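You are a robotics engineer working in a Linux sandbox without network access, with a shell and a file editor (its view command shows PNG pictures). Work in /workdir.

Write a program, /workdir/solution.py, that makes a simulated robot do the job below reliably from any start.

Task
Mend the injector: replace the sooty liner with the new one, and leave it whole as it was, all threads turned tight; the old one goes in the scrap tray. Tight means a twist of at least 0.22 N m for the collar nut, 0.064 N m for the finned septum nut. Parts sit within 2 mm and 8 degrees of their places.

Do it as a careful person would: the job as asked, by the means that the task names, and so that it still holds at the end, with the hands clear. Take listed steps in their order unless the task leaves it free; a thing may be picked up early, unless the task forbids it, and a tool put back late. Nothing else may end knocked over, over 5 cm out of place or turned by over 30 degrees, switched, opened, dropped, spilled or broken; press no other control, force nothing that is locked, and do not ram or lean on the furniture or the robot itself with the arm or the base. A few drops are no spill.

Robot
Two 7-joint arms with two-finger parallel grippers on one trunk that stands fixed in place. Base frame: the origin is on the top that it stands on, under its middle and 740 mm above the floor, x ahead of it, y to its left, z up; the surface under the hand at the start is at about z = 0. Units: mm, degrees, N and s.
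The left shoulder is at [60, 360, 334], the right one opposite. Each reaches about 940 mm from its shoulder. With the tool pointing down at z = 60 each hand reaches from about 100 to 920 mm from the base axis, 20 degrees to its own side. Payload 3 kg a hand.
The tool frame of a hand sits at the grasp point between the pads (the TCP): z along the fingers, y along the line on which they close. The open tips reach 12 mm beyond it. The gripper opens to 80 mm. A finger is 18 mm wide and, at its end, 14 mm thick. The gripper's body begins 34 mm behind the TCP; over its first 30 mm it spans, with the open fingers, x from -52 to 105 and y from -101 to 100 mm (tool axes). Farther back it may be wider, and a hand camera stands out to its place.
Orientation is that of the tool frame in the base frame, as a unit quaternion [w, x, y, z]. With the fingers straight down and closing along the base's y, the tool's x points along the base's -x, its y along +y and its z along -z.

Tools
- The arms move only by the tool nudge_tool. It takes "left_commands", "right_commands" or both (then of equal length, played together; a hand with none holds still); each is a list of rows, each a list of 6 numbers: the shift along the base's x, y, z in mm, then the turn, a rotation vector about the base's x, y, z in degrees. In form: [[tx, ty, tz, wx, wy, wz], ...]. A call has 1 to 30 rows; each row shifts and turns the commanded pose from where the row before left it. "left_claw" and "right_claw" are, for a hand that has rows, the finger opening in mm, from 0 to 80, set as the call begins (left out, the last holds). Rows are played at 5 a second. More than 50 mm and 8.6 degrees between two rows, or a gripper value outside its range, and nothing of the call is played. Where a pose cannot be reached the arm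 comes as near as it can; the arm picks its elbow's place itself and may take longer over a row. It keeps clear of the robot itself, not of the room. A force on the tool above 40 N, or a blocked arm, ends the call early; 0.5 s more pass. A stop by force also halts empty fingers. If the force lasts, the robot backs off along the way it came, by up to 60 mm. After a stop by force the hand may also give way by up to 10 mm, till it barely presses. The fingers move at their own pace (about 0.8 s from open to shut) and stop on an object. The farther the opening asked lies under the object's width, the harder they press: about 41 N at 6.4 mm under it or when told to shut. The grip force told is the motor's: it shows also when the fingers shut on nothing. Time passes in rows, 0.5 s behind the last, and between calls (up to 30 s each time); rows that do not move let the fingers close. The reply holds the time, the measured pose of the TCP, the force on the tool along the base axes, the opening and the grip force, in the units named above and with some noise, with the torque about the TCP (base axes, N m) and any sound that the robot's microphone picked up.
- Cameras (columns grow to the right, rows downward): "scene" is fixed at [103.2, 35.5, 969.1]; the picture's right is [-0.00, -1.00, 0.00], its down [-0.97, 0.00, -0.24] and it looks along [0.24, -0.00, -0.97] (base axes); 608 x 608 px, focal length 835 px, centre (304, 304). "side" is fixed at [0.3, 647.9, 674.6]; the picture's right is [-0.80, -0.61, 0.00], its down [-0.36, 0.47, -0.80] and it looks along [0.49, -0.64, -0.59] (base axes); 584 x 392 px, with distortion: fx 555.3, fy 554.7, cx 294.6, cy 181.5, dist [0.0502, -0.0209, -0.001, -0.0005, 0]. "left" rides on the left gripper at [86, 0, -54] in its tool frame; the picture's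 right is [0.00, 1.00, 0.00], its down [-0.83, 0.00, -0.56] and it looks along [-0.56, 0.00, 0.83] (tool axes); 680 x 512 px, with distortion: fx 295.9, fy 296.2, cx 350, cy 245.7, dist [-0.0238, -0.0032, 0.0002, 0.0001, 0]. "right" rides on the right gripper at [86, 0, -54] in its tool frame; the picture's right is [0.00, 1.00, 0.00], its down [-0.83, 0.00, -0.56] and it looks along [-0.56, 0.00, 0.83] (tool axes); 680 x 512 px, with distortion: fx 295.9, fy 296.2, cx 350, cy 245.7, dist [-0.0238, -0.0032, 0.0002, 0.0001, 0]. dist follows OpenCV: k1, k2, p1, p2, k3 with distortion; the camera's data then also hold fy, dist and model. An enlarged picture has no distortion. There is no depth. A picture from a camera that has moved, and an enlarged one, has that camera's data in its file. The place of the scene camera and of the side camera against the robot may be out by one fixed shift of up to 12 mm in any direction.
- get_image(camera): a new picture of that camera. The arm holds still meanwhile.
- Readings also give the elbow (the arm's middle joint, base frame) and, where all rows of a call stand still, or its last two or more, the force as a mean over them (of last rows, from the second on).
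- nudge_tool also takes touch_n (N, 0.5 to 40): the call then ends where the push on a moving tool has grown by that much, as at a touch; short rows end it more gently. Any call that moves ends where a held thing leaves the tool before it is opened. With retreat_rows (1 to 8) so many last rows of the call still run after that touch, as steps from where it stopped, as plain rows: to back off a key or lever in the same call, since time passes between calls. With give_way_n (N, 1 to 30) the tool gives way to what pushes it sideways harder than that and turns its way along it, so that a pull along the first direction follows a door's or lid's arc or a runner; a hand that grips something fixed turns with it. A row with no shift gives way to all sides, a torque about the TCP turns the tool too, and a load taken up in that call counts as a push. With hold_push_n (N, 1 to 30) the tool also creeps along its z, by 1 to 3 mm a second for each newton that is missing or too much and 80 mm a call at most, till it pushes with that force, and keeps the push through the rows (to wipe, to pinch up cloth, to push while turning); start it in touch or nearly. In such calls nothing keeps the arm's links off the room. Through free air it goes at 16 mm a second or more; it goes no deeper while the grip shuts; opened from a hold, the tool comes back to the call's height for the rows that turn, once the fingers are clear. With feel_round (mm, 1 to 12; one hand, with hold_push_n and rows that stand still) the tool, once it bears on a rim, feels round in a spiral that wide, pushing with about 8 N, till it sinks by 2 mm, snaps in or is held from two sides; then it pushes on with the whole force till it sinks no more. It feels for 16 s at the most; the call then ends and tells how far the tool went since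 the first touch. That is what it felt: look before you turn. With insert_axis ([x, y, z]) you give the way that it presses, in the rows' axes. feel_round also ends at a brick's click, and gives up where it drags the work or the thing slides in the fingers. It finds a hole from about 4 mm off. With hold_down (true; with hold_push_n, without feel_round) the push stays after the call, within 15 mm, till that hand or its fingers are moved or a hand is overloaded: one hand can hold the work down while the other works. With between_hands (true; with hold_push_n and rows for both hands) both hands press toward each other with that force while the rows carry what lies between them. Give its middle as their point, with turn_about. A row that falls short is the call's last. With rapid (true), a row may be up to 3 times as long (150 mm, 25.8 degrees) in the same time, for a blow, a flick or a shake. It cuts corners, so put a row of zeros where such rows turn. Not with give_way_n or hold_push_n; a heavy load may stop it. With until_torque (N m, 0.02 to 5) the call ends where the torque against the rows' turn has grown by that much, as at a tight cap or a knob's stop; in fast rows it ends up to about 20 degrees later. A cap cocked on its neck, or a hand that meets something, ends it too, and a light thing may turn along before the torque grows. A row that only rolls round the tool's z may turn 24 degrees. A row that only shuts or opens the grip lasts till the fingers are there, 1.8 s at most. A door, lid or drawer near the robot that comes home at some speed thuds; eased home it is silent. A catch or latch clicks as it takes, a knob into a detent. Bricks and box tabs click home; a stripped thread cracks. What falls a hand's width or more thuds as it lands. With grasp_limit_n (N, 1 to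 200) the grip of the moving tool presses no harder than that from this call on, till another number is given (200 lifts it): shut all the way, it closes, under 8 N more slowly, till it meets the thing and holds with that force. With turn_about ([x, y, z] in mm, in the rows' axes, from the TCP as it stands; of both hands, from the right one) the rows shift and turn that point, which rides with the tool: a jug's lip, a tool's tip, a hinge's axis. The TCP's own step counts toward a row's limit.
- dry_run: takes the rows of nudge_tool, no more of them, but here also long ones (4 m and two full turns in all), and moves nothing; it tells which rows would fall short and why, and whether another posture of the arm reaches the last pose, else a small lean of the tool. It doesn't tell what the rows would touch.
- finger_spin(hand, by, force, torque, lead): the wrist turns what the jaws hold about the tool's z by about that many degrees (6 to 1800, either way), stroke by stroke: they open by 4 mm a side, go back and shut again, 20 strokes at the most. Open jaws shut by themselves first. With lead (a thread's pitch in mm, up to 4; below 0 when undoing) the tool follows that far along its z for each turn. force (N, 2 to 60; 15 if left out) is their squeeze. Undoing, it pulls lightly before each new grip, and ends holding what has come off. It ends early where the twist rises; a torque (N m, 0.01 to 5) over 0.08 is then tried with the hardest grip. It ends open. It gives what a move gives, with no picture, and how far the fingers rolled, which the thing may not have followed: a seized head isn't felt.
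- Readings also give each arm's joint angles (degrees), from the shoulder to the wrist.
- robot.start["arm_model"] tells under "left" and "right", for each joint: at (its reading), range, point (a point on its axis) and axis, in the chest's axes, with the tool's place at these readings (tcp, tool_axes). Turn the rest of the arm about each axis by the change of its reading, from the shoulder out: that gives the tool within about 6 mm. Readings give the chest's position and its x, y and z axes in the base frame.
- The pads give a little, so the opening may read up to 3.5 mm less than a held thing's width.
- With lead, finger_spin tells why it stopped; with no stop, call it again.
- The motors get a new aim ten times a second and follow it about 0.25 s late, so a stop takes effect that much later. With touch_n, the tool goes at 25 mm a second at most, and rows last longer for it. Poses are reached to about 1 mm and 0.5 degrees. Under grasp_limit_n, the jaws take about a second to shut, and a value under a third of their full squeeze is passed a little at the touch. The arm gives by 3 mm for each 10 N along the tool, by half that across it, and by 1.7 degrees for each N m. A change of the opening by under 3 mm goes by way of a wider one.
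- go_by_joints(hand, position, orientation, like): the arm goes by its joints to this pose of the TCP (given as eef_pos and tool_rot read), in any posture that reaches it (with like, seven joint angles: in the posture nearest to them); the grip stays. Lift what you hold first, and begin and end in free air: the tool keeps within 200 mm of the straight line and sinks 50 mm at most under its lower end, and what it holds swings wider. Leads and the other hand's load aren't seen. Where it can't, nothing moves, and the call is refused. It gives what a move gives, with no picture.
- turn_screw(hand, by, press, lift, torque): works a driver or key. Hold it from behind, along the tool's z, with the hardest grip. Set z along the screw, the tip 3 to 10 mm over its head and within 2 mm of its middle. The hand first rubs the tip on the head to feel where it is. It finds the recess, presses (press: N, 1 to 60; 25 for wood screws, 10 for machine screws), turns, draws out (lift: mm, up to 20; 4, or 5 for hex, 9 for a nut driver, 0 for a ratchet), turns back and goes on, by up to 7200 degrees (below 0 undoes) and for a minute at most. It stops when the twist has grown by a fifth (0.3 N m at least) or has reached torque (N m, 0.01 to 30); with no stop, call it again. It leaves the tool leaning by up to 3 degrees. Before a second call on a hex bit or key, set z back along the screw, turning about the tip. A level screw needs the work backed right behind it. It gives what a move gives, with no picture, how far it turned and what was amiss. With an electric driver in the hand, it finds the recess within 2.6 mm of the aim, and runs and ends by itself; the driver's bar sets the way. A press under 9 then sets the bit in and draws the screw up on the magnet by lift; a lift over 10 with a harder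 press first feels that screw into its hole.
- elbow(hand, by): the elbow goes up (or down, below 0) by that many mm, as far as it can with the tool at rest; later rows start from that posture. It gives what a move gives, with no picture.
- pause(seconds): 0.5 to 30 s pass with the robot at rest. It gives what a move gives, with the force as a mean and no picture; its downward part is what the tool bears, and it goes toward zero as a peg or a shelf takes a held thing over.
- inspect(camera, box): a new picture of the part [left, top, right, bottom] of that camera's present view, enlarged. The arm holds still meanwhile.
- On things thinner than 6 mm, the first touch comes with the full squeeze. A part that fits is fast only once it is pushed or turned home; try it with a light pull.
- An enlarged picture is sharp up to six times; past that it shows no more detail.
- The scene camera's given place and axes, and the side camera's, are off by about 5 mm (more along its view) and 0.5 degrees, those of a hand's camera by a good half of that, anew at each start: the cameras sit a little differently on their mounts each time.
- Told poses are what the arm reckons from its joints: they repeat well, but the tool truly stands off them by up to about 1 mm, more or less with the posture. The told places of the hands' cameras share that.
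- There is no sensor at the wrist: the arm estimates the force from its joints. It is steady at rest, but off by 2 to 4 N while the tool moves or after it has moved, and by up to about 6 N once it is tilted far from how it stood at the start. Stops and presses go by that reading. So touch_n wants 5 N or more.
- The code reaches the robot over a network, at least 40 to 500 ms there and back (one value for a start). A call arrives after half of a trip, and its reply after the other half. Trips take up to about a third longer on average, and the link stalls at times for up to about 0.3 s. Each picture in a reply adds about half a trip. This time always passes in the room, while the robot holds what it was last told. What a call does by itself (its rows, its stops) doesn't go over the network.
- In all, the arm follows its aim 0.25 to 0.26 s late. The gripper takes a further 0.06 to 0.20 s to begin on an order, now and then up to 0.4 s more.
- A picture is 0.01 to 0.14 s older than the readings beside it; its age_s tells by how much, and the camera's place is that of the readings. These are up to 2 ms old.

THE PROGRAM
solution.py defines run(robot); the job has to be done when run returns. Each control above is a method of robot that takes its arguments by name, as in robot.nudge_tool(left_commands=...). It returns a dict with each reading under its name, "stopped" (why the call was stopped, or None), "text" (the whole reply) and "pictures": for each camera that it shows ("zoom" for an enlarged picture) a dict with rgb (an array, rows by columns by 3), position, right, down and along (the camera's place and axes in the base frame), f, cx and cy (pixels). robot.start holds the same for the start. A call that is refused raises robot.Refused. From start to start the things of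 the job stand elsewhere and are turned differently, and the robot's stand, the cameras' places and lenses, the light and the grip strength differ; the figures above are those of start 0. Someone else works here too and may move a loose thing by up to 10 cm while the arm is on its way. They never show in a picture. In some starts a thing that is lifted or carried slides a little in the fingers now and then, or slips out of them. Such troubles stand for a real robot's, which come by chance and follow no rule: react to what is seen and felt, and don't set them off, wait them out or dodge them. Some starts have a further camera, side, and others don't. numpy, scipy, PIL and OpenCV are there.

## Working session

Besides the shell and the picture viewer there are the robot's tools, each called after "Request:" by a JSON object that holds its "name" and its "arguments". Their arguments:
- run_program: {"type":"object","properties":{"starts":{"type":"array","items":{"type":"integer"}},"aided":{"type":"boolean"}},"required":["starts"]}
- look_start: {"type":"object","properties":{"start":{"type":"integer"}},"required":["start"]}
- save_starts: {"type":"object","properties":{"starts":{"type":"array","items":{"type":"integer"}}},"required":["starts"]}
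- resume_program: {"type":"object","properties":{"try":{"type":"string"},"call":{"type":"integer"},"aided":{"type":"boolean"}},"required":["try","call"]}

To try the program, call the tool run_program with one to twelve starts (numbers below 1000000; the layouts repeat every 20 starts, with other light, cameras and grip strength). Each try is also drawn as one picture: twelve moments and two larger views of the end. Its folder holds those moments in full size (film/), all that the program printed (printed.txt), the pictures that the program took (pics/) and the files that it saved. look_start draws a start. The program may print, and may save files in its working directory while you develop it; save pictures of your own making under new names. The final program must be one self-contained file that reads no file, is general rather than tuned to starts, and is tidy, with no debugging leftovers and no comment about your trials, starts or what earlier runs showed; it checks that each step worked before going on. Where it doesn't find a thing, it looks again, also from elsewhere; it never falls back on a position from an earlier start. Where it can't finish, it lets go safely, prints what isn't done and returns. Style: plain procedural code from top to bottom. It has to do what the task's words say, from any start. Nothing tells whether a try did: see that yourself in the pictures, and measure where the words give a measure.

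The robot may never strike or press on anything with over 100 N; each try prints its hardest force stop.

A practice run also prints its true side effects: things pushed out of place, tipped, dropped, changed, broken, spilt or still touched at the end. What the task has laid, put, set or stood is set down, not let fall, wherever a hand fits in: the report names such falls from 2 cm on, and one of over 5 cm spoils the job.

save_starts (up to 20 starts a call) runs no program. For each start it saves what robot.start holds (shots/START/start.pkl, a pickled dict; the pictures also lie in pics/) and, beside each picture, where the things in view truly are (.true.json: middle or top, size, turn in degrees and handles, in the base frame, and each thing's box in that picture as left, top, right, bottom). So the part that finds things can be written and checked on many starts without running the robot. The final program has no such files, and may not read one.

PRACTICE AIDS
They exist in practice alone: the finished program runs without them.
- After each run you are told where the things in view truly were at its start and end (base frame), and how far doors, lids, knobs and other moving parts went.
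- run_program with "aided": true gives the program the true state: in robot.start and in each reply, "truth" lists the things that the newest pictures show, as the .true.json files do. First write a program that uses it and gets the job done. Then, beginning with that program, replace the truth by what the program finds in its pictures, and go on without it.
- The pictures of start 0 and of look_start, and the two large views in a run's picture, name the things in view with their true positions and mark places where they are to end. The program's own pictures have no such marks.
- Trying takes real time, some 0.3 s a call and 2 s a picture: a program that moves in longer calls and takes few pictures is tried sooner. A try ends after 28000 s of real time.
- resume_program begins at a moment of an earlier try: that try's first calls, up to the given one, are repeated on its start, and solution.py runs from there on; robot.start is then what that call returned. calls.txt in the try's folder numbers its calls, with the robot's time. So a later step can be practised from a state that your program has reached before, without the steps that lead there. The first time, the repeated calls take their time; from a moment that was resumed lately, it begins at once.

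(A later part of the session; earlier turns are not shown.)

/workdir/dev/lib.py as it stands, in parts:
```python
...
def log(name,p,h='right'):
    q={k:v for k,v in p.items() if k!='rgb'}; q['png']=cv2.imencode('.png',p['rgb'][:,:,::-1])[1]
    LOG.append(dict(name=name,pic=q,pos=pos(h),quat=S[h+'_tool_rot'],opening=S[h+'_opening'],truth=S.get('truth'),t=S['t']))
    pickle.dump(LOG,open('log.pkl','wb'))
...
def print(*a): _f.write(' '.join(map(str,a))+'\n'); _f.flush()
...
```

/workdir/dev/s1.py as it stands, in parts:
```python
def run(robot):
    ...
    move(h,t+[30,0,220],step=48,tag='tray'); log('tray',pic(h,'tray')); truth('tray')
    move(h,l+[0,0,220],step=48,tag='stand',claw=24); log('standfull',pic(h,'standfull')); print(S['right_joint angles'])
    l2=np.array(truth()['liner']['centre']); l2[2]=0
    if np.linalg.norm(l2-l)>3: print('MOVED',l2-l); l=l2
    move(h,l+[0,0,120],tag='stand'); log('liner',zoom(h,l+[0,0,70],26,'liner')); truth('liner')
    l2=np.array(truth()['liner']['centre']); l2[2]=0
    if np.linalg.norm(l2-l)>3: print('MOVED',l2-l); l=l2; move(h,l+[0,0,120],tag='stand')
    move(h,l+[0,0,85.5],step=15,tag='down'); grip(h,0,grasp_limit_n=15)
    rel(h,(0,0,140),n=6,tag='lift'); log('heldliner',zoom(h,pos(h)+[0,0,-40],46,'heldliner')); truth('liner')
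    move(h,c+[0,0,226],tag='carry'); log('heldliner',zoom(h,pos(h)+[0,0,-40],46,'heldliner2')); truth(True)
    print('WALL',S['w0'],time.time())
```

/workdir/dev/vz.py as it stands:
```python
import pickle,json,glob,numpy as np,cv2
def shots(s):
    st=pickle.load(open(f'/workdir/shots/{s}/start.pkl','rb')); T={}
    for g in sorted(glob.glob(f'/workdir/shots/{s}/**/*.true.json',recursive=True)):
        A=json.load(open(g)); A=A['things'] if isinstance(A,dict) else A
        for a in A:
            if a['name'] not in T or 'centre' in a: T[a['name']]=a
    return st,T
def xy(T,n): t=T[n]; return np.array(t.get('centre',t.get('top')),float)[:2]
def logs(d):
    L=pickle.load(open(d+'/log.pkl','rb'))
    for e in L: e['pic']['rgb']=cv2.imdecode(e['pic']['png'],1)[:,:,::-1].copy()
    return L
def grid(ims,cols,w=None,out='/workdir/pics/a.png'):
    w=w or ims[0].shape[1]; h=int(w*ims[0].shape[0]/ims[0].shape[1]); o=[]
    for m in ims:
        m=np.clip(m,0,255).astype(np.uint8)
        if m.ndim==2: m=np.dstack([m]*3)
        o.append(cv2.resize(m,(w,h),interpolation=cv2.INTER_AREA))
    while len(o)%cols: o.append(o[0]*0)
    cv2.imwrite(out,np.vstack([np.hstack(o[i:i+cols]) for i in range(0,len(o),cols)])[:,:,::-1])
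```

View /workdir/pics/a.png

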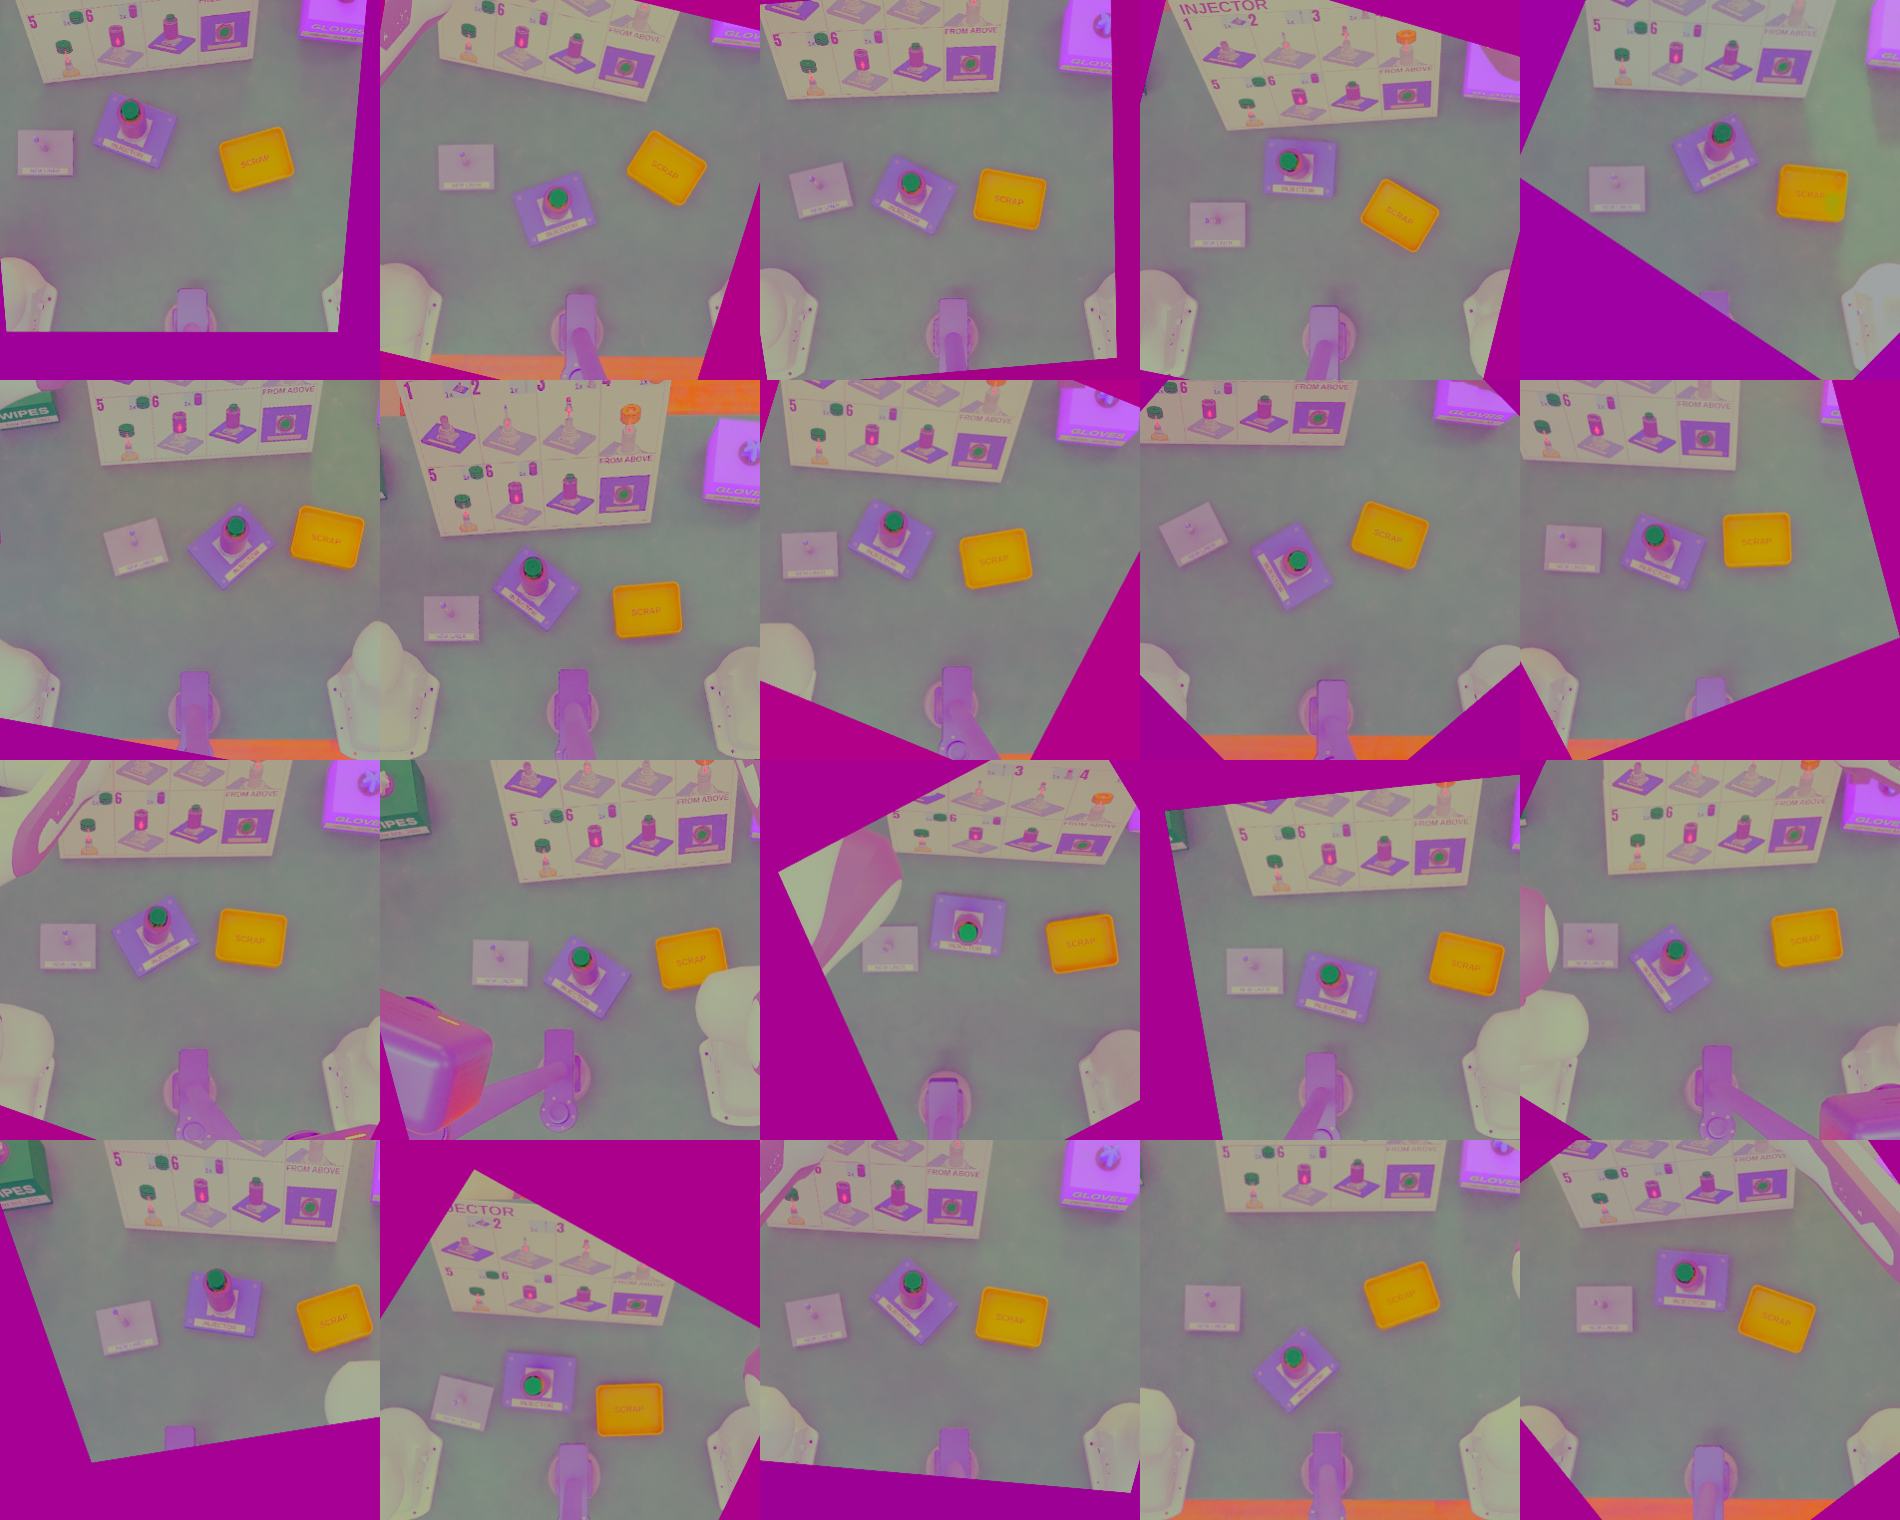

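```bash
cd /workdir
python3 - <<'E'
import sys; sys.path.insert(0,'dev')
from vz import *
for s in (0,3):
    st,T=shots(s)
    for n,t in T.items(): print(n,{k:v for k,v in t.items() if k not in('name','box','boxes')})
    if s==0:
        print({k:(v if k!='rgb' else v.shape) for k,v in st['pictures']['right'].items()}); print([k for k in st]); print([j['range'] for j in st['arm_model']['right']['joints']] if 'joints' in st['arm_model']['right'] else st['arm_model']['right'])
for s in range(20):
    st,T=shots(s); v=st['pictures']['right']; print(s,v['rgb'].shape[:2],v['f'],np.round(st['left_eef_pos']),np.round(st['right_eef_pos']),end=' | ')
E
head -c 1500 runs/012_start113/calls.txt; ls runs/012_start113 runs/012_start113/pics | head -30
```

```text
injector base {'centre': [385.0, 111.0, 42.0], 'size': [140.0, 110.0, 84.0], 'yaw': -110.0, 'tilt': 0, 'foot_top_z': [0.0, 84.0]}
liner {'centre': [348.0, 290.0, 47.0], 'size': [10.0, 10.0, 78.0], 'yaw': -90.0, 'tilt': 0, 'foot_top_z': [8.0, 87.0]}
injector head {'centre': [385.0, 111.0, 102.0], 'size': [24.0, 23.0, 44.0], 'yaw': -110.0, 'tilt': 0, 'foot_top_z': [80.0, 124.0]}
collar nut {'centre': [385.0, 111.0, 83.0], 'size': [34.0, 34.0, 18.0], 'yaw': -110.0, 'tilt': 0, 'foot_top_z': [74.0, 92.0]}
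finned septum nut {'centre': [385.0, 111.0, 123.0], 'size': [30.0, 30.0, 17.0], 'yaw': -110.0, 'tilt': 0, 'foot_top_z': [114.0, 131.0]}
heat guard {'centre': [385.0, 111.0, 77.0], 'size': [51.0, 50.0, 74.0], 'yaw': -110.0, 'tilt': 0, 'foot_top_z': [40.0, 114.0]}
scrap tray {'centre': [327.0, -129.0, 11.0], 'size': [130.0, 100.0, 22.0], 'yaw': -74.0, 'tilt': 0, 'foot_top_z': [0.0, 22.0]}
injector leaflet {'centre': [601.0, 98.0, 133.0], 'size': [420.0, 193.0, 265.0], 'yaw': -83.0, 'tilt': 0, 'foot_top_z': [0.0, 265.0]}
purple glove carton {'centre': [630.0, -285.0, 35.0], 'size': [130.0, 120.0, 70.0], 'yaw': -96.0, 'tilt': 0, 'foot_top_z': [0.0, 70.0]}
green wipes box {'centre': [630.0, 485.0, 40.0], 'size': [120.0, 115.0, 80.0], 'yaw': -82.0, 'tilt': 0, 'foot_top_z': [0.0, 80.0]}
new liner stand {'centre': [340.0, 290.0, 21.0], 'size': [110.0, 90.0, 42.0], 'yaw': -90.0, 'tilt': 0, 'foot_top_z': [0.0, 42.0]}
{'position': array([ 518.5, -109.4,  356.9]), 'right': array([-1.4e-03,  1.0e+00, -9.0e-04]), 'down': array([0.8272, 0.0016, 0.5619]), 'along': array([ 5.619e-01,  1.000e-04, -8.272e-01]), 'f': 295.9, 'cx': 350.0, 'cy': 245.7, 'fy': 296.2, 'dist': array([-0.0238, -0.0032,  0.0002,  0.0001,  0.    ]), 'model': 'radial', 'age_s': 0.082, 'rgb': (512, 680, 3)}
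['stopped', 'text', 't', 'left_eef_pos', 'left_tool_rot', 'left_wrist_force', 'left_ft_torque', 'left_opening', 'left_gripper_force', 'left_joint angles', 'left_elbow', 'right_eef_pos', 'right_tool_rot', 'right_wrist_force', 'right_ft_torque', 'right_opening', 'right_gripper_force', 'right_joint angles', 'right_elbow', 'chest position', 'chest axes', 'pictures', 'arm_model']
{'at': [19.28, 10.33, 5.83, 109.74, -1.28, 60.0, 25.64], 'range': [[-164.0, 164.0], [-99.0, 99.0], [-164.0, 164.0], [6.0, 174.0], [-164.0, 164.0], [-33.0, 179.0], [-209.0, 119.0]], 'point': [[60.0, -360.0, 0.0], [60.0, -360.0, 0.0], [113.5, -341.3, 310.9], [186.9, -306.7, 296.2], [524.7, -146.7, 175.6], [524.7, -146.7, 175.6], [604.1, -108.8, 68.5]], 'axis': [[0.0, 0.0, 1.0], [-0.3301, 0.9439, 0.0], [0.1692, 0.0592, 0.9838], [-0.4227, 0.9061, 0.0182], [0.7808, 0.3743, -0.5002], [-0.4328, 0.9015, -0.0011], [0.0003, -0.0011, -1.0]], 'slides': [False, False, False, False, False, False, False], 'tcp': [604.1, -108.9, -31.5], 'tool_axes': [[-1.0, -0.0001, -0.0003], [-0.0001, 1.0, -0.0011], [0.0003, -0.0011, -1.0]]}
injector base {'centre': [334.0, 61.0, 42.0], 'size': [140.0, 110.0, 84.0], 'yaw': -94.0, 'tilt': 0, 'foot_top_z': [0.0, 84.0]}
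liner {'centre': [229.0, 225.0, 47.0], 'size': [10.0, 10.0, 78.0], 'yaw': -90.0, 'tilt': 0, 'foot_top_z': [8.0, 87.0]}
collar nut {'centre': [334.0, 61.0, 83.0], 'size': [34.0, 34.0, 18.0], 'yaw': -94.0, 'tilt': 0, 'foot_top_z': [74.0, 92.0]}
finned septum nut {'centre': [334.0, 61.0, 123.0], 'size': [30.0, 30.0, 17.0], 'yaw': -94.0, 'tilt': 0, 'foot_top_z': [114.0, 131.0]}
heat guard {'centre': [334.0, 61.0, 77.0], 'size': [51.0, 50.0, 74.0], 'yaw': -94.0, 'tilt': 0, 'foot_top_z': [40.0, 114.0]}
scrap tray {'top': [239.0, -138.0, 4.0], 'size': [120.0, 90.0], 'yaw': -121.0}
green wipes box {'centre': [530.0, 435.0, 40.0], 'size': [120.0, 115.0, 80.0], 'yaw': -82.0, 'tilt': 0, 'foot_top_z': [0.0, 80.0]}
purple glove carton {'centre': [530.0, -335.0, 35.0], 'size': [130.0, 120.0, 70.0], 'yaw': -96.0, 'tilt': 0, 'foot_top_z': [0.0, 70.0]}
injector leaflet {'centre': [520.0, 3.0, 133.0], 'size': [420.0, 193.0, 265.0], 'yaw': -86.0, 'tilt': 0, 'foot_top_z': [0.0, 265.0]}
0 (512, 680) 295.9 [484. 387. 346.] [ 604. -109.  302.] | 1 (512, 680) 295.9 [484. 279. 323.] [ 616. -226.  358.] | 2 (512, 680) 295.9 [554. 348. 322.] [ 674. -105.  295.] | 3 (512, 680) 295.9 [567. 360. 346.] [ 635. -237.  374.] | 4 (512, 680) 295.9 [555. 203. 357.] [ 524. -367.  358.] | 5 (512, 680) 295.9 [596. 118. 340.] [ 519. -422.  386.] | 6 (512, 680) 295.9 [507. 309. 303.] [ 548. -115.  293.] | 7 (512, 680) 295.9 [496. 454. 334.] [481. -67. 393.] | 8 (512, 680) 295.9 [544. 382. 286.] [ 598. -119.  288.] | 9 (512, 680) 295.9 [536. 376. 317.] [ 532. -140.  365.] | 10 (512, 680) 295.9 [468. 254. 323.] [ 633. -232.  387.] | 11 (512, 680) 295.9 [615.  12. 345.] [ 430. -343.  385.] | 12 (512, 680) 295.9 [553.  93. 365.] [ 512. -360.  374.] | 13 (512, 680) 295.9 [610.   9. 286.] [ 424. -370.  349.] | 14 (512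, 680) 295.9 [541. 372. 315.] [ 516. -166.  306.] | 15 (512, 680) 295.9 [564.  84. 330.] [ 467. -434.  344.] | 16 (512, 680) 295.9 [455. 282. 388.] [658. -48. 387.] | 17 (512, 680) 295.9 [453. 274. 303.] [ 620. -213.  366.] | 18 (512, 680) 295.9 [553. 384. 386.] [ 651. -153.  293.] | 19 (512, 680) 295.9 [585. 330. 394.] [ 581. -190.  322.] | 1 0.9 s nudge_tool
2 4.8 s nudge_tool
3 5.1 s get_image
4 7.5 s nudge_tool
5 7.8 s get_image
6 9.7 s elbow
7 10.7 s nudge_tool
8 12.2 s nudge_tool
9 12.5 s get_image
10 15.2 s nudge_tool
11 17.5 s nudge_tool
12 17.9 s get_image
13 21.0 s nudge_tool
14 21.4 s get_image
15 23.5 s nudge_tool
16 23.9 s get_image
17 26.1 s nudge_tool
18 27.8 s nudge_tool
19 29.6 s nudge_tool
20 30.0 s get_image
21 33.1 s nudge_tool
22 33.4 s dry_run
23 33.8 s dry_run
24 34.1 s dry_run
25 34.4 s dry_run
26 34.8 s dry_run
27 35.1 s dry_run
28 36.4 s nudge_tool
29 36.7 s get_image
30 38.7 s nudge_tool
31 39.0 s get_image
32 41.0 s nudge_tool
33 43.0 s nudge_tool
34 45.1 s nudge_tool
35 45.4 s get_image
36 47.7 s nudge_tool
37 48.0 s get_image
38 50.3 s nudge_tool
39 50.6 s get_image
40 53.0 s nudge_tool
41 53.3 s get_image
42 55.6 s nudge_tool
43 56.0 s get_image
44 57.9 s nudge_tool
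45 60.4 s nudge_tool
46 61.6 s nudge_tool
47 63.2 s nudge_tool
48 65.9 s nudge_tool
49 66.2 s get_image
50 68.7 s nudge_tool
51 69.1 s get_image
52 71.0 s nudge_tool
53 73.2 s nudge_tool
54 74.8 s nudge_tool
55 75.1 s get_image
56 76.6 s nudge_tool
57 77.0 s get_image
58 79.3 s nudge_tool
59 80.9 s nudge_tool
60 81.2 s get_image
61 83.8 s nudge_tool
62 84.1 s get_image
63 86.3 s nudge_tool
64 87.8 s nudge_tool
65 89.1 s nudge_tool
66 89.5 s get_image
runs/012_start113:
calls.txt
film
film.png
log.pkl
log.txt
pics
printed.txt
solution.py
z_over.png
z_tmp.png

runs/012_start113/pics:
000_left.json
000_left.png
000_right.json
000_right.png
000_scene.json
000_scene.png
000_side.json
000_side.png
003_right.json
003_right.png
006_right.json
006_right.png
011_right.json
011_right.png
015_right.json
015_right.png
017_right.json
```

```bash
cd /workdir; mkdir -p src; cat > src/2_vision.py <<'E'


# ---------------------------------------------------------------- reading pictures

def make_view(picture):
    """A picture as tints (log red/green, log blue/green, log green) with its camera's geometry."""
    logs = np.log(cv2.GaussianBlur(picture["rgb"].astype(np.float32), (0, 0), 1.0) + 4)
    return {"tint": np.dstack([logs[..., 0] - logs[..., 1], logs[..., 2] - logs[..., 1], logs[..., 1]]),
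            "position": np.array(picture["position"], float),
            "axes": np.array([picture["right"], picture["down"], picture["along"]], float),
            "f": picture["f"],
            "centre": np.array([picture["cx"], picture["cy"]]) - 0.5}


def to_pixels(view, points):
    local = (points - view["position"]) @ view["axes"].T
    return view["centre"] + view["f"] * local[..., :2] / np.maximum(local[..., 2:], 1.0)


def to_plane(view, pixel, height):
    """The x, y where a pixel's ray meets a level plane."""
    ray = np.append((pixel - view["centre"]) / view["f"], 1.0) @ view["axes"]
    return (view["position"] + ray * (height - view["position"][2]) / min(ray[2], -1e-3))[:2]


def tints_at(view, points):
    """The tints seen at a two-dimensional array of points; NaN outside the picture."""
    pixels = to_pixels(view, points).astype(np.float32)
    return cv2.remap(view["tint"], pixels[..., 0], pixels[..., 1], cv2.INTER_LINEAR, borderValue=(np.nan,) * 3)


def square(half, step):
    """Offsets x, y of a square grid."""
    count = int(half / step)
    line = np.arange(-count, count + 1) * float(step)
    return np.dstack(np.meshgrid(line, line))


def level(places, height):
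    return np.concatenate([places, np.full(places.shape[:-1] + (1,), float(height))], axis=-1)


def mat_tint(view):
    """The tint of the bench mat, which is the greenest large surface in front of the robot."""
    tints = tints_at(view, level(square(300, 5)[:, 30:-30] + [250, 0], 0)).reshape(-1, 3)
    tints = tints[np.isfinite(tints[:, 0])]
    low, high = np.percentile(tints[:, 0], [10, 45])
    return np.median(tints[(tints[:, 0] >= low) & (tints[:, 0] <= high)], axis=0)


def coloured(tints, colour):
    red, blue, tolerance = COLOURS[colour]
    return np.hypot(tints[..., 0] - red, tints[..., 1] - blue) < tolerance


def best_match(image, kernel, allowed):
    """The highest response of a kernel among the allowed cells, and that cell."""
    response = cv2.filter2D(image.astype(np.float32), -1, kernel.astype(np.float32), borderType=cv2.BORDER_CONSTANT)
    response[~allowed] = -np.inf
    cell = np.unravel_index(np.argmax(response), response.shape)
    return response[cell], cell


def match_plate(view, name, near, reach, step, angles):
    length, width, height, colour, _ = PLATES[name]
    places = square(reach + 110, step) + near
    tints = tints_at(view, level(places, height))
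    image = coloured(tints, colour).astype(float) - coloured(tints, "mat")
    allowed = np.linalg.norm(places - near, axis=-1) <= reach
    for foot in FEET:
        allowed &= np.linalg.norm(places - foot, axis=-1) > 110
    offsets = square(110, step)
    best = (-np.inf, near, 0.0)
    for angle in angles:
        beyond = np.maximum(abs(offsets @ direction(angle)) - length / 2, abs(offsets @ direction(angle + 90)) - width / 2)
        inside = np.clip(-beyond / step + 0.5, 0, 1) * (beyond > -30)
        around = np.clip(beyond / step + 0.5, 0, 1) * (beyond < 14)
        score, cell = best_match(image, (inside / inside.sum() - around / around.sum()) / 2, allowed)
        if score > best[0]:
            best = (score, places[cell], float(angle))
    return best


def find_plate(view, name, near, reach):
    """The middle and the heading of the long side of a rectangular plate on the mat, or None."""
    score, middle, angle = match_plate(view, name, near, reach, 4, range(0, 180, 6))
    if score < PLATES[name][4]:
        return None
    return match_plate(view, name, middle, 8, 1, angle + np.arange(-6, 7))[1:]


def find_patch(view, mask, near, height, reach, areas):
    """The place of the patch in a mask that has a fitting area (mm2) and lies nearest, or None."""
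    count, _, stats, middles = cv2.connectedComponentsWithStats(mask.astype(np.uint8))
    found = None
    for index in range(1, count):
        place = to_plane(view, middles[index], height)
        depth = (np.append(place, height) - view["position"]) @ view["axes"][2]
        area = stats[index, cv2.CC_STAT_AREA] * (depth / view["f"]) ** 2
        if areas[0] < area < areas[1] and np.linalg.norm(place - near) < reach:
            found, reach = place, np.linalg.norm(place - near)
    return found


def fit_dark_circle(view, middle, height, radius):
    """Fit the rim of a dark disc; returns its middle, or None if the rim isn't that circle."""
    spokes = np.array([direction(angle) for angle in range(0, 360, 6)])
    play = min(0.5 * radius, 3.0)
    radii = np.linspace(radius - play, radius + play, 61)
    for _ in range(2):
        light = np.exp(tints_at(view, level(middle + spokes[:, None] * radii[:, None], height))[..., 2] / 2)
        slope = np.nan_to_num(gaussian_filter1d(light, 3, axis=1, order=1, mode="nearest"))
        rim = radii[np.argmax(slope, axis=1)]
        fit = least_squares(lambda p: spokes @ p[:2] + p[2] - rim, [0, 0, radius], loss="cauchy", f_scale=play / 10)
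        middle = middle + fit.x[:2]
    if np.mean(abs(fit.fun) < play / 4) < 0.6 or abs(fit.x[2] - radius) > 0.7 * play:
        return None
    return middle


def find_opening(view, name, near, height, reach):
    """The middle of a round dark opening, told from others by the rings that surround it, or None."""
    radius, rings, least = OPENINGS[name]
    step = max(radius / 6, reach / 150)
    places = square(reach + rings[-1][1], step) + near
    tints = tints_at(view, level(places, height))
    image = coloured(tints, "green") if name == "nut" else np.nan_to_num(np.clip(tints[..., 2], -2.2, 0.3))
    distance = np.linalg.norm(square(rings[-1][1], step), axis=-1)
    kernel = np.zeros(distance.shape)
    for inner, outer, weight in rings:
        ring = (distance >= inner) & (distance <= outer)
        kernel += weight * ring / ring.sum()
    score, cell = best_match(image, kernel, np.linalg.norm(places - near, axis=-1) <= reach)
    return fit_dark_circle(view, places[cell], height, radius) if score > least else None
E
cat > src/0_head.py <<'E'
"""Replace the sooty liner of an injector with the new one and put the injector together again.

Lengths are in mm, angles in degrees, forces in N. Places are x, y in the base frame.
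"""
import cv2
import numpy as np
from scipy import ndimage
from scipy.ndimage import gaussian_filter1d
from scipy.optimize import least_squares
from scipy.spatial.transform import Rotation

# The robot.
SHOULDERS = {"left": np.array([60.0, 360.0]), "right": np.array([60.0, -360.0])}
FEET = [SHOULDERS["left"], SHOULDERS["right"], np.zeros(2)]

# Tints relative to the mat's: red, blue, tolerance.
COLOURS = {"mat": (0.0, -0.02, 0.14), "grey": (0.19, 0.14, 0.11), "navy": (0.08, 0.31, 0.12),
           "yellow": (0.42, -0.85, 0.3), "green": (-0.8, -0.3, 0.47)}
# Plates: length, width, height, colour, least score.
PLATES = {"injector": (140, 110, 6, "navy", 0.45), "stand": (110, 90, 6, "grey", 0.65),
          "tray": (130, 100, 18, "yellow", 0.55)}
# Dark openings: radius, rings (inner radius, outer radius, weight), least score.
OPENINGS = {"nut": (1.5, [(0, 1.1, -1), (2.5, 13, 1), (17, 21, -0.3)], 0.45),
            "bore": (3.5, [(0, 3, -1), (4.3, 6, 0.6), (8, 11, 0.4)], 0.7),
            "guard": (18.5, [(0, 16, -1), (20, 24, 0.5), (28, 34, 0.5)], 0.7)}


def direction(angle):
    return np.array([np.cos(np.radians(angle)), np.sin(np.radians(angle))])
E
cat > dev/t1.py <<'E'
import sys,time; sys.path.insert(0,'/workdir/dev')
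from vz import *
exec(open('/workdir/src/0_head.py').read()+open('/workdir/src/2_vision.py').read())
for s in range(20):
    st,T=shots(s); v=make_view(st['pictures']['scene']); v['tint']-=mat_tint(v); t0=time.time(); out=[]
    for n,tn in(('injector','heat guard'),('stand','liner'),('tray','scrap tray')):
        sc=match_plate(v,n,np.array([300.,0]),450,4,range(0,180,6))[0]
        f=find_plate(v,n,np.array([300.,0]),450)
        out.append(f"{n} {sc:.2f} "+('None' if f is None else f"{np.round(f[0]-xy(T,tn))} {(f[1]-T[tn]['yaw']+90)%180-90:.0f}"))
    print(s,' | '.join(out),'%.1f'%(time.time()-t0))
E
python3 dev/t1.py
```

```text
0 injector 0.70 [13. -1.] -1 | stand 0.91 [ 6. -1.] 0 | tray 0.80 [10. -2.] 0 1.8
1 injector 0.76 [  0. -13.] -1 | stand 0.91 [ -7. -12.] -1 | tray 0.78 [ -5. -13.] -1 1.9
2 injector 0.74 [-7. -2.] -1 | stand 0.88 [-15.  -3.] 1 | tray 0.81 [-7. -3.] 0 1.9
3 injector 0.76 [-10.  -1.] 0 | stand 0.90 [-19.  -1.] 0 | tray 0.84 [-10.  -2.] 0 1.8
4 injector 0.70 [3. 2.] 0 | stand 0.91 [-7.  4.] 0 | tray 0.75 [0. 3.] 0 1.9
5 injector 0.73 [-5. -9.] 0 | stand 0.90 [-14. -10.] 0 | tray 0.74 [-11.  -9.] 0 2.3
6 injector 0.73 [-6. -3.] 1 | stand 0.90 [-16.  -3.] 0 | tray 0.80 [-8. -3.] 1 1.7
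7 injector 0.72 [13.  3.] 0 | stand 0.88 [5. 2.] 0 | tray 0.79 [12.  2.] 0 2.2
8 injector 0.76 [ 3. 11.] 0 | stand 0.87 [-3. 11.] 0 | tray 0.76 [2. 8.] 0 1.7
9 injector 0.70 [-5. -3.] 0 | stand 0.86 [-14.   0.] 0 | tray 0.78 [-6. -5.] 0 2.9
10 injector 0.71 [-3.  3.] 0 | stand 0.86 [-12.   4.] -1 | tray 0.75 [-5.  1.] 0 2.9
11 injector 0.68 [26.  8.] 0 | stand 0.88 [19.  9.] -1 | tray 0.67 [25.  6.] 2 3.1
12 injector 0.77 [-11.   8.] 0 | stand 0.71 [-20.   8.] 0 | tray 0.80 [-10.   7.] 0 2.2
13 injector 0.68 [-2.  7.] 1 | stand 0.90 [-12.   9.] 1 | tray 0.76 [-3.  3.] 0 1.7
14 injector 0.74 [-2.  0.] 0 | stand 0.88 [-10.  -1.] 0 | tray 0.76 [-5.  1.] -1 1.8
15 injector 0.68 [6. 4.] 1 | stand 0.89 [-5.  2.] 0 | tray 0.76 [5. 0.] 1 2.2
16 injector 0.77 [-7. -8.] 0 | stand 0.91 [-15.  -7.] 0 | tray 0.83 [-5. -8.] 0 2.0
17 injector 0.73 [ 7. -4.] 0 | stand 0.90 [ 0. -5.] -1 | tray 0.78 [ 4. -4.] 0 1.7
18 injector 0.76 [-9.  6.] -1 | stand 0.87 [-18.   6.] -1 | tray 0.79 [-12.   5.] 0 1.7
19 injector 0.73 [-1. -5.] -1 | stand 0.88 [-10.  -3.] 0 | tray 0.79 [-4. -9.] -1 1.6
```

```bash
cd /workdir; cat > dev/t2.py <<'E'
import sys,time; sys.path.insert(0,'/workdir/dev')
from vz import *
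exec(open('/workdir/src/0_head.py').read()+open('/workdir/src/2_vision.py').read())
def TT(e):
    A=e['truth']; A=A['things'] if isinstance(A,dict) else A; T={}
    for a in A:
        if a['name'] not in T or 'centre' in a: T[a['name']]=a
    return T
_f=fit_dark_circle
for s in (1,3,5,8,11,16):
    L=logs(f'runs/011_start{s}'); T0=TT(L[0]); c=xy(T0,'heat guard'); print('==',s)
    mat=mat_tint(make_view([e for e in L if e['name']=='nutfull'][0]['pic'])); print(mat.round(2),mat_tint(make_view(L[1]['pic'])).round(2))
    for e in L[1:]:
        v=make_view(e['pic']); v['tint']-=mat; T=TT(e); n=e['name']; t0=time.time()
        def pl(k,p):
            sc=match_plate(v,k,p,150,4,range(0,180,6))[0]; f=find_plate(v,k,p,150); return f"{k} {sc:.2f} "+('None' if f is None else f"{np.round(f[0]-p)} {f[1]}")
        if n=='nutfull': print(n,pl('injector',c),find_opening(v,'nut',c,131,120)-c)
        if n=='heldguard' and e['pos'][2]>150: print(n,pl('injector',c))
        if n=='nut': f=find_opening(v,'nut',c+[8,-9],131,25); print(n,None if f is None else np.round(f-c,2),end='; ')
        if n=='guardfull': p=xy(T,'heat guard'); f=find_opening(v,'guard',p+[20,20],74,120); print(n,None if f is None else np.round(f-p,2))
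        if n=='tray': print(n,pl('tray',xy(T0,'scrap tray')))
        if n in('standfull','liner'):
            p=xy(T0,'liner'); t=v['tint']; m=(t[...,2]<9)&(t[...,1]-t[...,0]>0.9)&(t[...,0]<0)
            f=find_patch(v,m,p,80,120,(10,100)); print(n,pl('stand',p) if n!='liner' else '',None if f is None else np.round(f-p,1),m.sum())
E
python3 dev/t2.py
```

```text
== 1
[-0.29 -0.04  4.76] [-0.29 -0.04  4.87]
nutfull injector 0.64 [ 2. -2.] 109.0 [-0.05774737 -1.34163258]
nut [-0.21 -1.29]; nut [ 0.95 -2.93]; nut [ 1.02 -0.25]; nut [-0.56 -0.98]; heldguard injector 0.70 [ 1. -3.] 109.0
guardfull [-1.37 -0.52]
tray tray 0.81 [ 2. -2.] 59.0
standfull stand 0.89 [-8. -2.] 92.0 None 0
liner  [-4.7 -0.9] 2728
== 3
[-0.17 -0.2   4.74] [-0.18 -0.2   4.8 ]
nutfull injector 0.64 [3. 2.] 87.0 [-0.95800668  2.05401796]
nut [-1.03  1.96]; nut [-3.81 -1.89]; nut [1.31 0.41]; nut [-3.77  2.13]; heldguard injector 0.67 [2. 2.] 86.0
guardfull [-1.34  2.75]
tray tray 0.82 [4. 2.] 60.0
standfull stand 0.89 [-6.  2.] 90.0 None 0
liner  [-4.5  2. ] 2543
== 5
[-0.17 -0.16  4.74] [-0.17 -0.15  4.74]
nutfull injector 0.53 [-3.  2.] 131.0 [-0.64169253  0.81424235]
nut [-0.88  0.63]; nut [-1.04 -0.55]; nut [-0.12  0.3 ]; nut [0.63 0.52]; heldguard injector 0.58 [-3.  1.] 131.0
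guardfull [-0.95  0.51]
tray tray 0.78 [-2.  0.] 77.0
standfull stand 0.88 [-10.  -1.] 106.0 None 0
liner  [-4.5  0.6] 3226
== 8
[-0.2  -0.1   4.93] [-0.2  -0.1   4.98]
nutfull injector 0.56 [1. 2.] 31.0 [1.60430793 1.91570388]
nut [1.73 1.87]; nut [-1.39  2.97]; nut [ 0.75 -0.11]; nut None; heldguard injector 0.64 [1. 1.] 30.0
guardfull [0.97 1.7 ]
tray tray 0.82 [1. 1.] 71.0
standfull stand 0.89 [-7. -2.] 117.0 None 0
liner  [-2.2  2. ] 2927
== 11
[-0.28 -0.1   4.89] [-0.28 -0.1   4.96]
nutfull injector 0.61 [4. 2.] 58.0 [1.52427845 0.39832865]
nut [1.36 0.29]; nut [0.9  0.21]; nut [ 1.22 -0.43]; nut [0.05 0.27]; heldguard injector 0.64 [5. 1.] 57.0
guardfull [1.19 0.12]
tray tray 0.85 [4. 1.] 101.0
standfull stand 0.91 [-2. -3.] 88.0 [ 3.5 -8.4] 30
liner  [-1.8  0. ] 2624
== 16
[-0.27 -0.08  4.69] [-0.29 -0.09  4.77]
nutfull injector 0.61 [1. 0.] 85.0 [ 0.84832251 -0.89507465]
nut [ 0.78 -0.87]; nut [-1.13 -0.48]; nut [ 0.22 -2.1 ]; nut [ 1.83 -0.72]; heldguard injector 0.68 [1. 0.] 85.0
guardfull [ 1.08 -1.15]
tray tray 0.83 [0. 0.] 91.0
standfull stand 0.90 [-7.  1.] 76.0 None 0
liner  [-2.4 -0.8] 1244
```

```bash
cd /workdir; cat > dev/t3.py <<'E'
import sys,time; sys.path.insert(0,'/workdir/dev')
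from vz import *
src=open('/workdir/src/0_head.py').read()+open('/workdir/src/2_vision.py').read()
src=src.replace("    if np.mean(abs(fit.fun)","    print('[r %.2f in %.2f]'%(fit.x[2],np.mean(abs(fit.fun) < play / 4)),end='')\n    if np.mean(abs(fit.fun)").replace("    return fit_dark_circle(view, places","    print('[s %.2f]'%score,end='')\n    return fit_dark_circle(view, places")
exec(src)
def TT(e):
    A=e['truth']; A=A['things'] if isinstance(A,dict) else A; T={}
    for a in A:
        if a['name'] not in T or 'centre' in a: T[a['name']]=a
    return T
ims=[]
for s in (1,3,5,8,11,16):
    L=logs(f'runs/011_start{s}'); T0=TT(L[0]); c=xy(T0,'heat guard'); print('\n==',s)
    mat=mat_tint(make_view([e for e in L if e['name']=='nutfull'][0]['pic']))
    for e in L[1:]:
        v=make_view(e['pic']); v['tint']-=mat; T=TT(e); n=e['name']
        if n=='nut':
            f=find_opening(v,'nut',c+[8,-9],131,25)
            if f is None: ims.append(e['pic']['rgb'])
        if n=='guardfull': p=xy(T,'heat guard'); print('G',end=''); f=find_opening(v,'guard',p+[20,20],74,120)
        if n=='heldliner' and len(ims)<8 and abs(e['pos'][1]-c[1])>20: ims.append(e['pic']['rgb'])
for d,i in(('008_start0',0),('009_start0',0)):
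  for f in sorted(glob.glob(f'runs/{d}/pics/*zoom*.json'))[:0]: print(f)
grid(ims,4,476)
E
python3 dev/t3.py; ls runs/008_start0/pics | head -20; cat runs/008_start0/pics/00[4-6]*.json | head -c 600
```

```text
== 1
[s 0.93][r 1.54 in 1.00][s 0.94][r 1.53 in 1.00][s 0.93][r 1.54 in 1.00][s 0.95][r 1.55 in 1.00]G[s 1.53][r 17.42 in 1.00]
== 3
[s 0.94][r 1.47 in 1.00][s 0.95][r 1.46 in 1.00][s 0.94][r 1.46 in 1.00][s 0.95][r 1.44 in 1.00]G[s 1.54][r 16.73 in 1.00]
== 5
[s 0.93][r 1.63 in 1.00][s 0.94][r 1.61 in 1.00][s 0.93][r 1.63 in 1.00][s 0.94][r 1.68 in 1.00]G[s 1.46][r 18.44 in 1.00]
== 8
[s 0.93][r 1.58 in 1.00][s 0.94][r 1.57 in 1.00][s 0.93][r 1.56 in 1.00][s 0.60][r 1.55 in 0.40]G[s 1.67][r 17.82 in 1.00]
== 11
[s 0.94][r 1.49 in 1.00][s 0.94][r 1.49 in 1.00][s 0.94][r 1.49 in 1.00][s 0.95][r 1.49 in 1.00]G[s 1.72][r 17.05 in 1.00]
== 16
[s 0.93][r 1.57 in 1.00][s 0.94][r 1.55 in 1.00][s 0.93][r 1.56 in 1.00][s 0.95][r 1.59 in 1.00]G[s 1.75][r 17.85 in 1.00]119_zoom.json
119_zoom.png
123_zoom.json
123_zoom.png
128_zoom.json
128_zoom.png
129_zoom.json
129_zoom.png
133_side.json
133_side.png
134_zoom.json
134_zoom.png
137_zoom.json
137_zoom.png
139_zoom.json
139_zoom.png
142_zoom.json
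142_zoom.png
147_zoom.json
147_zoom.pngcat: 'runs/008_start0/pics/00[4-6]*.json': No such file or directory
```

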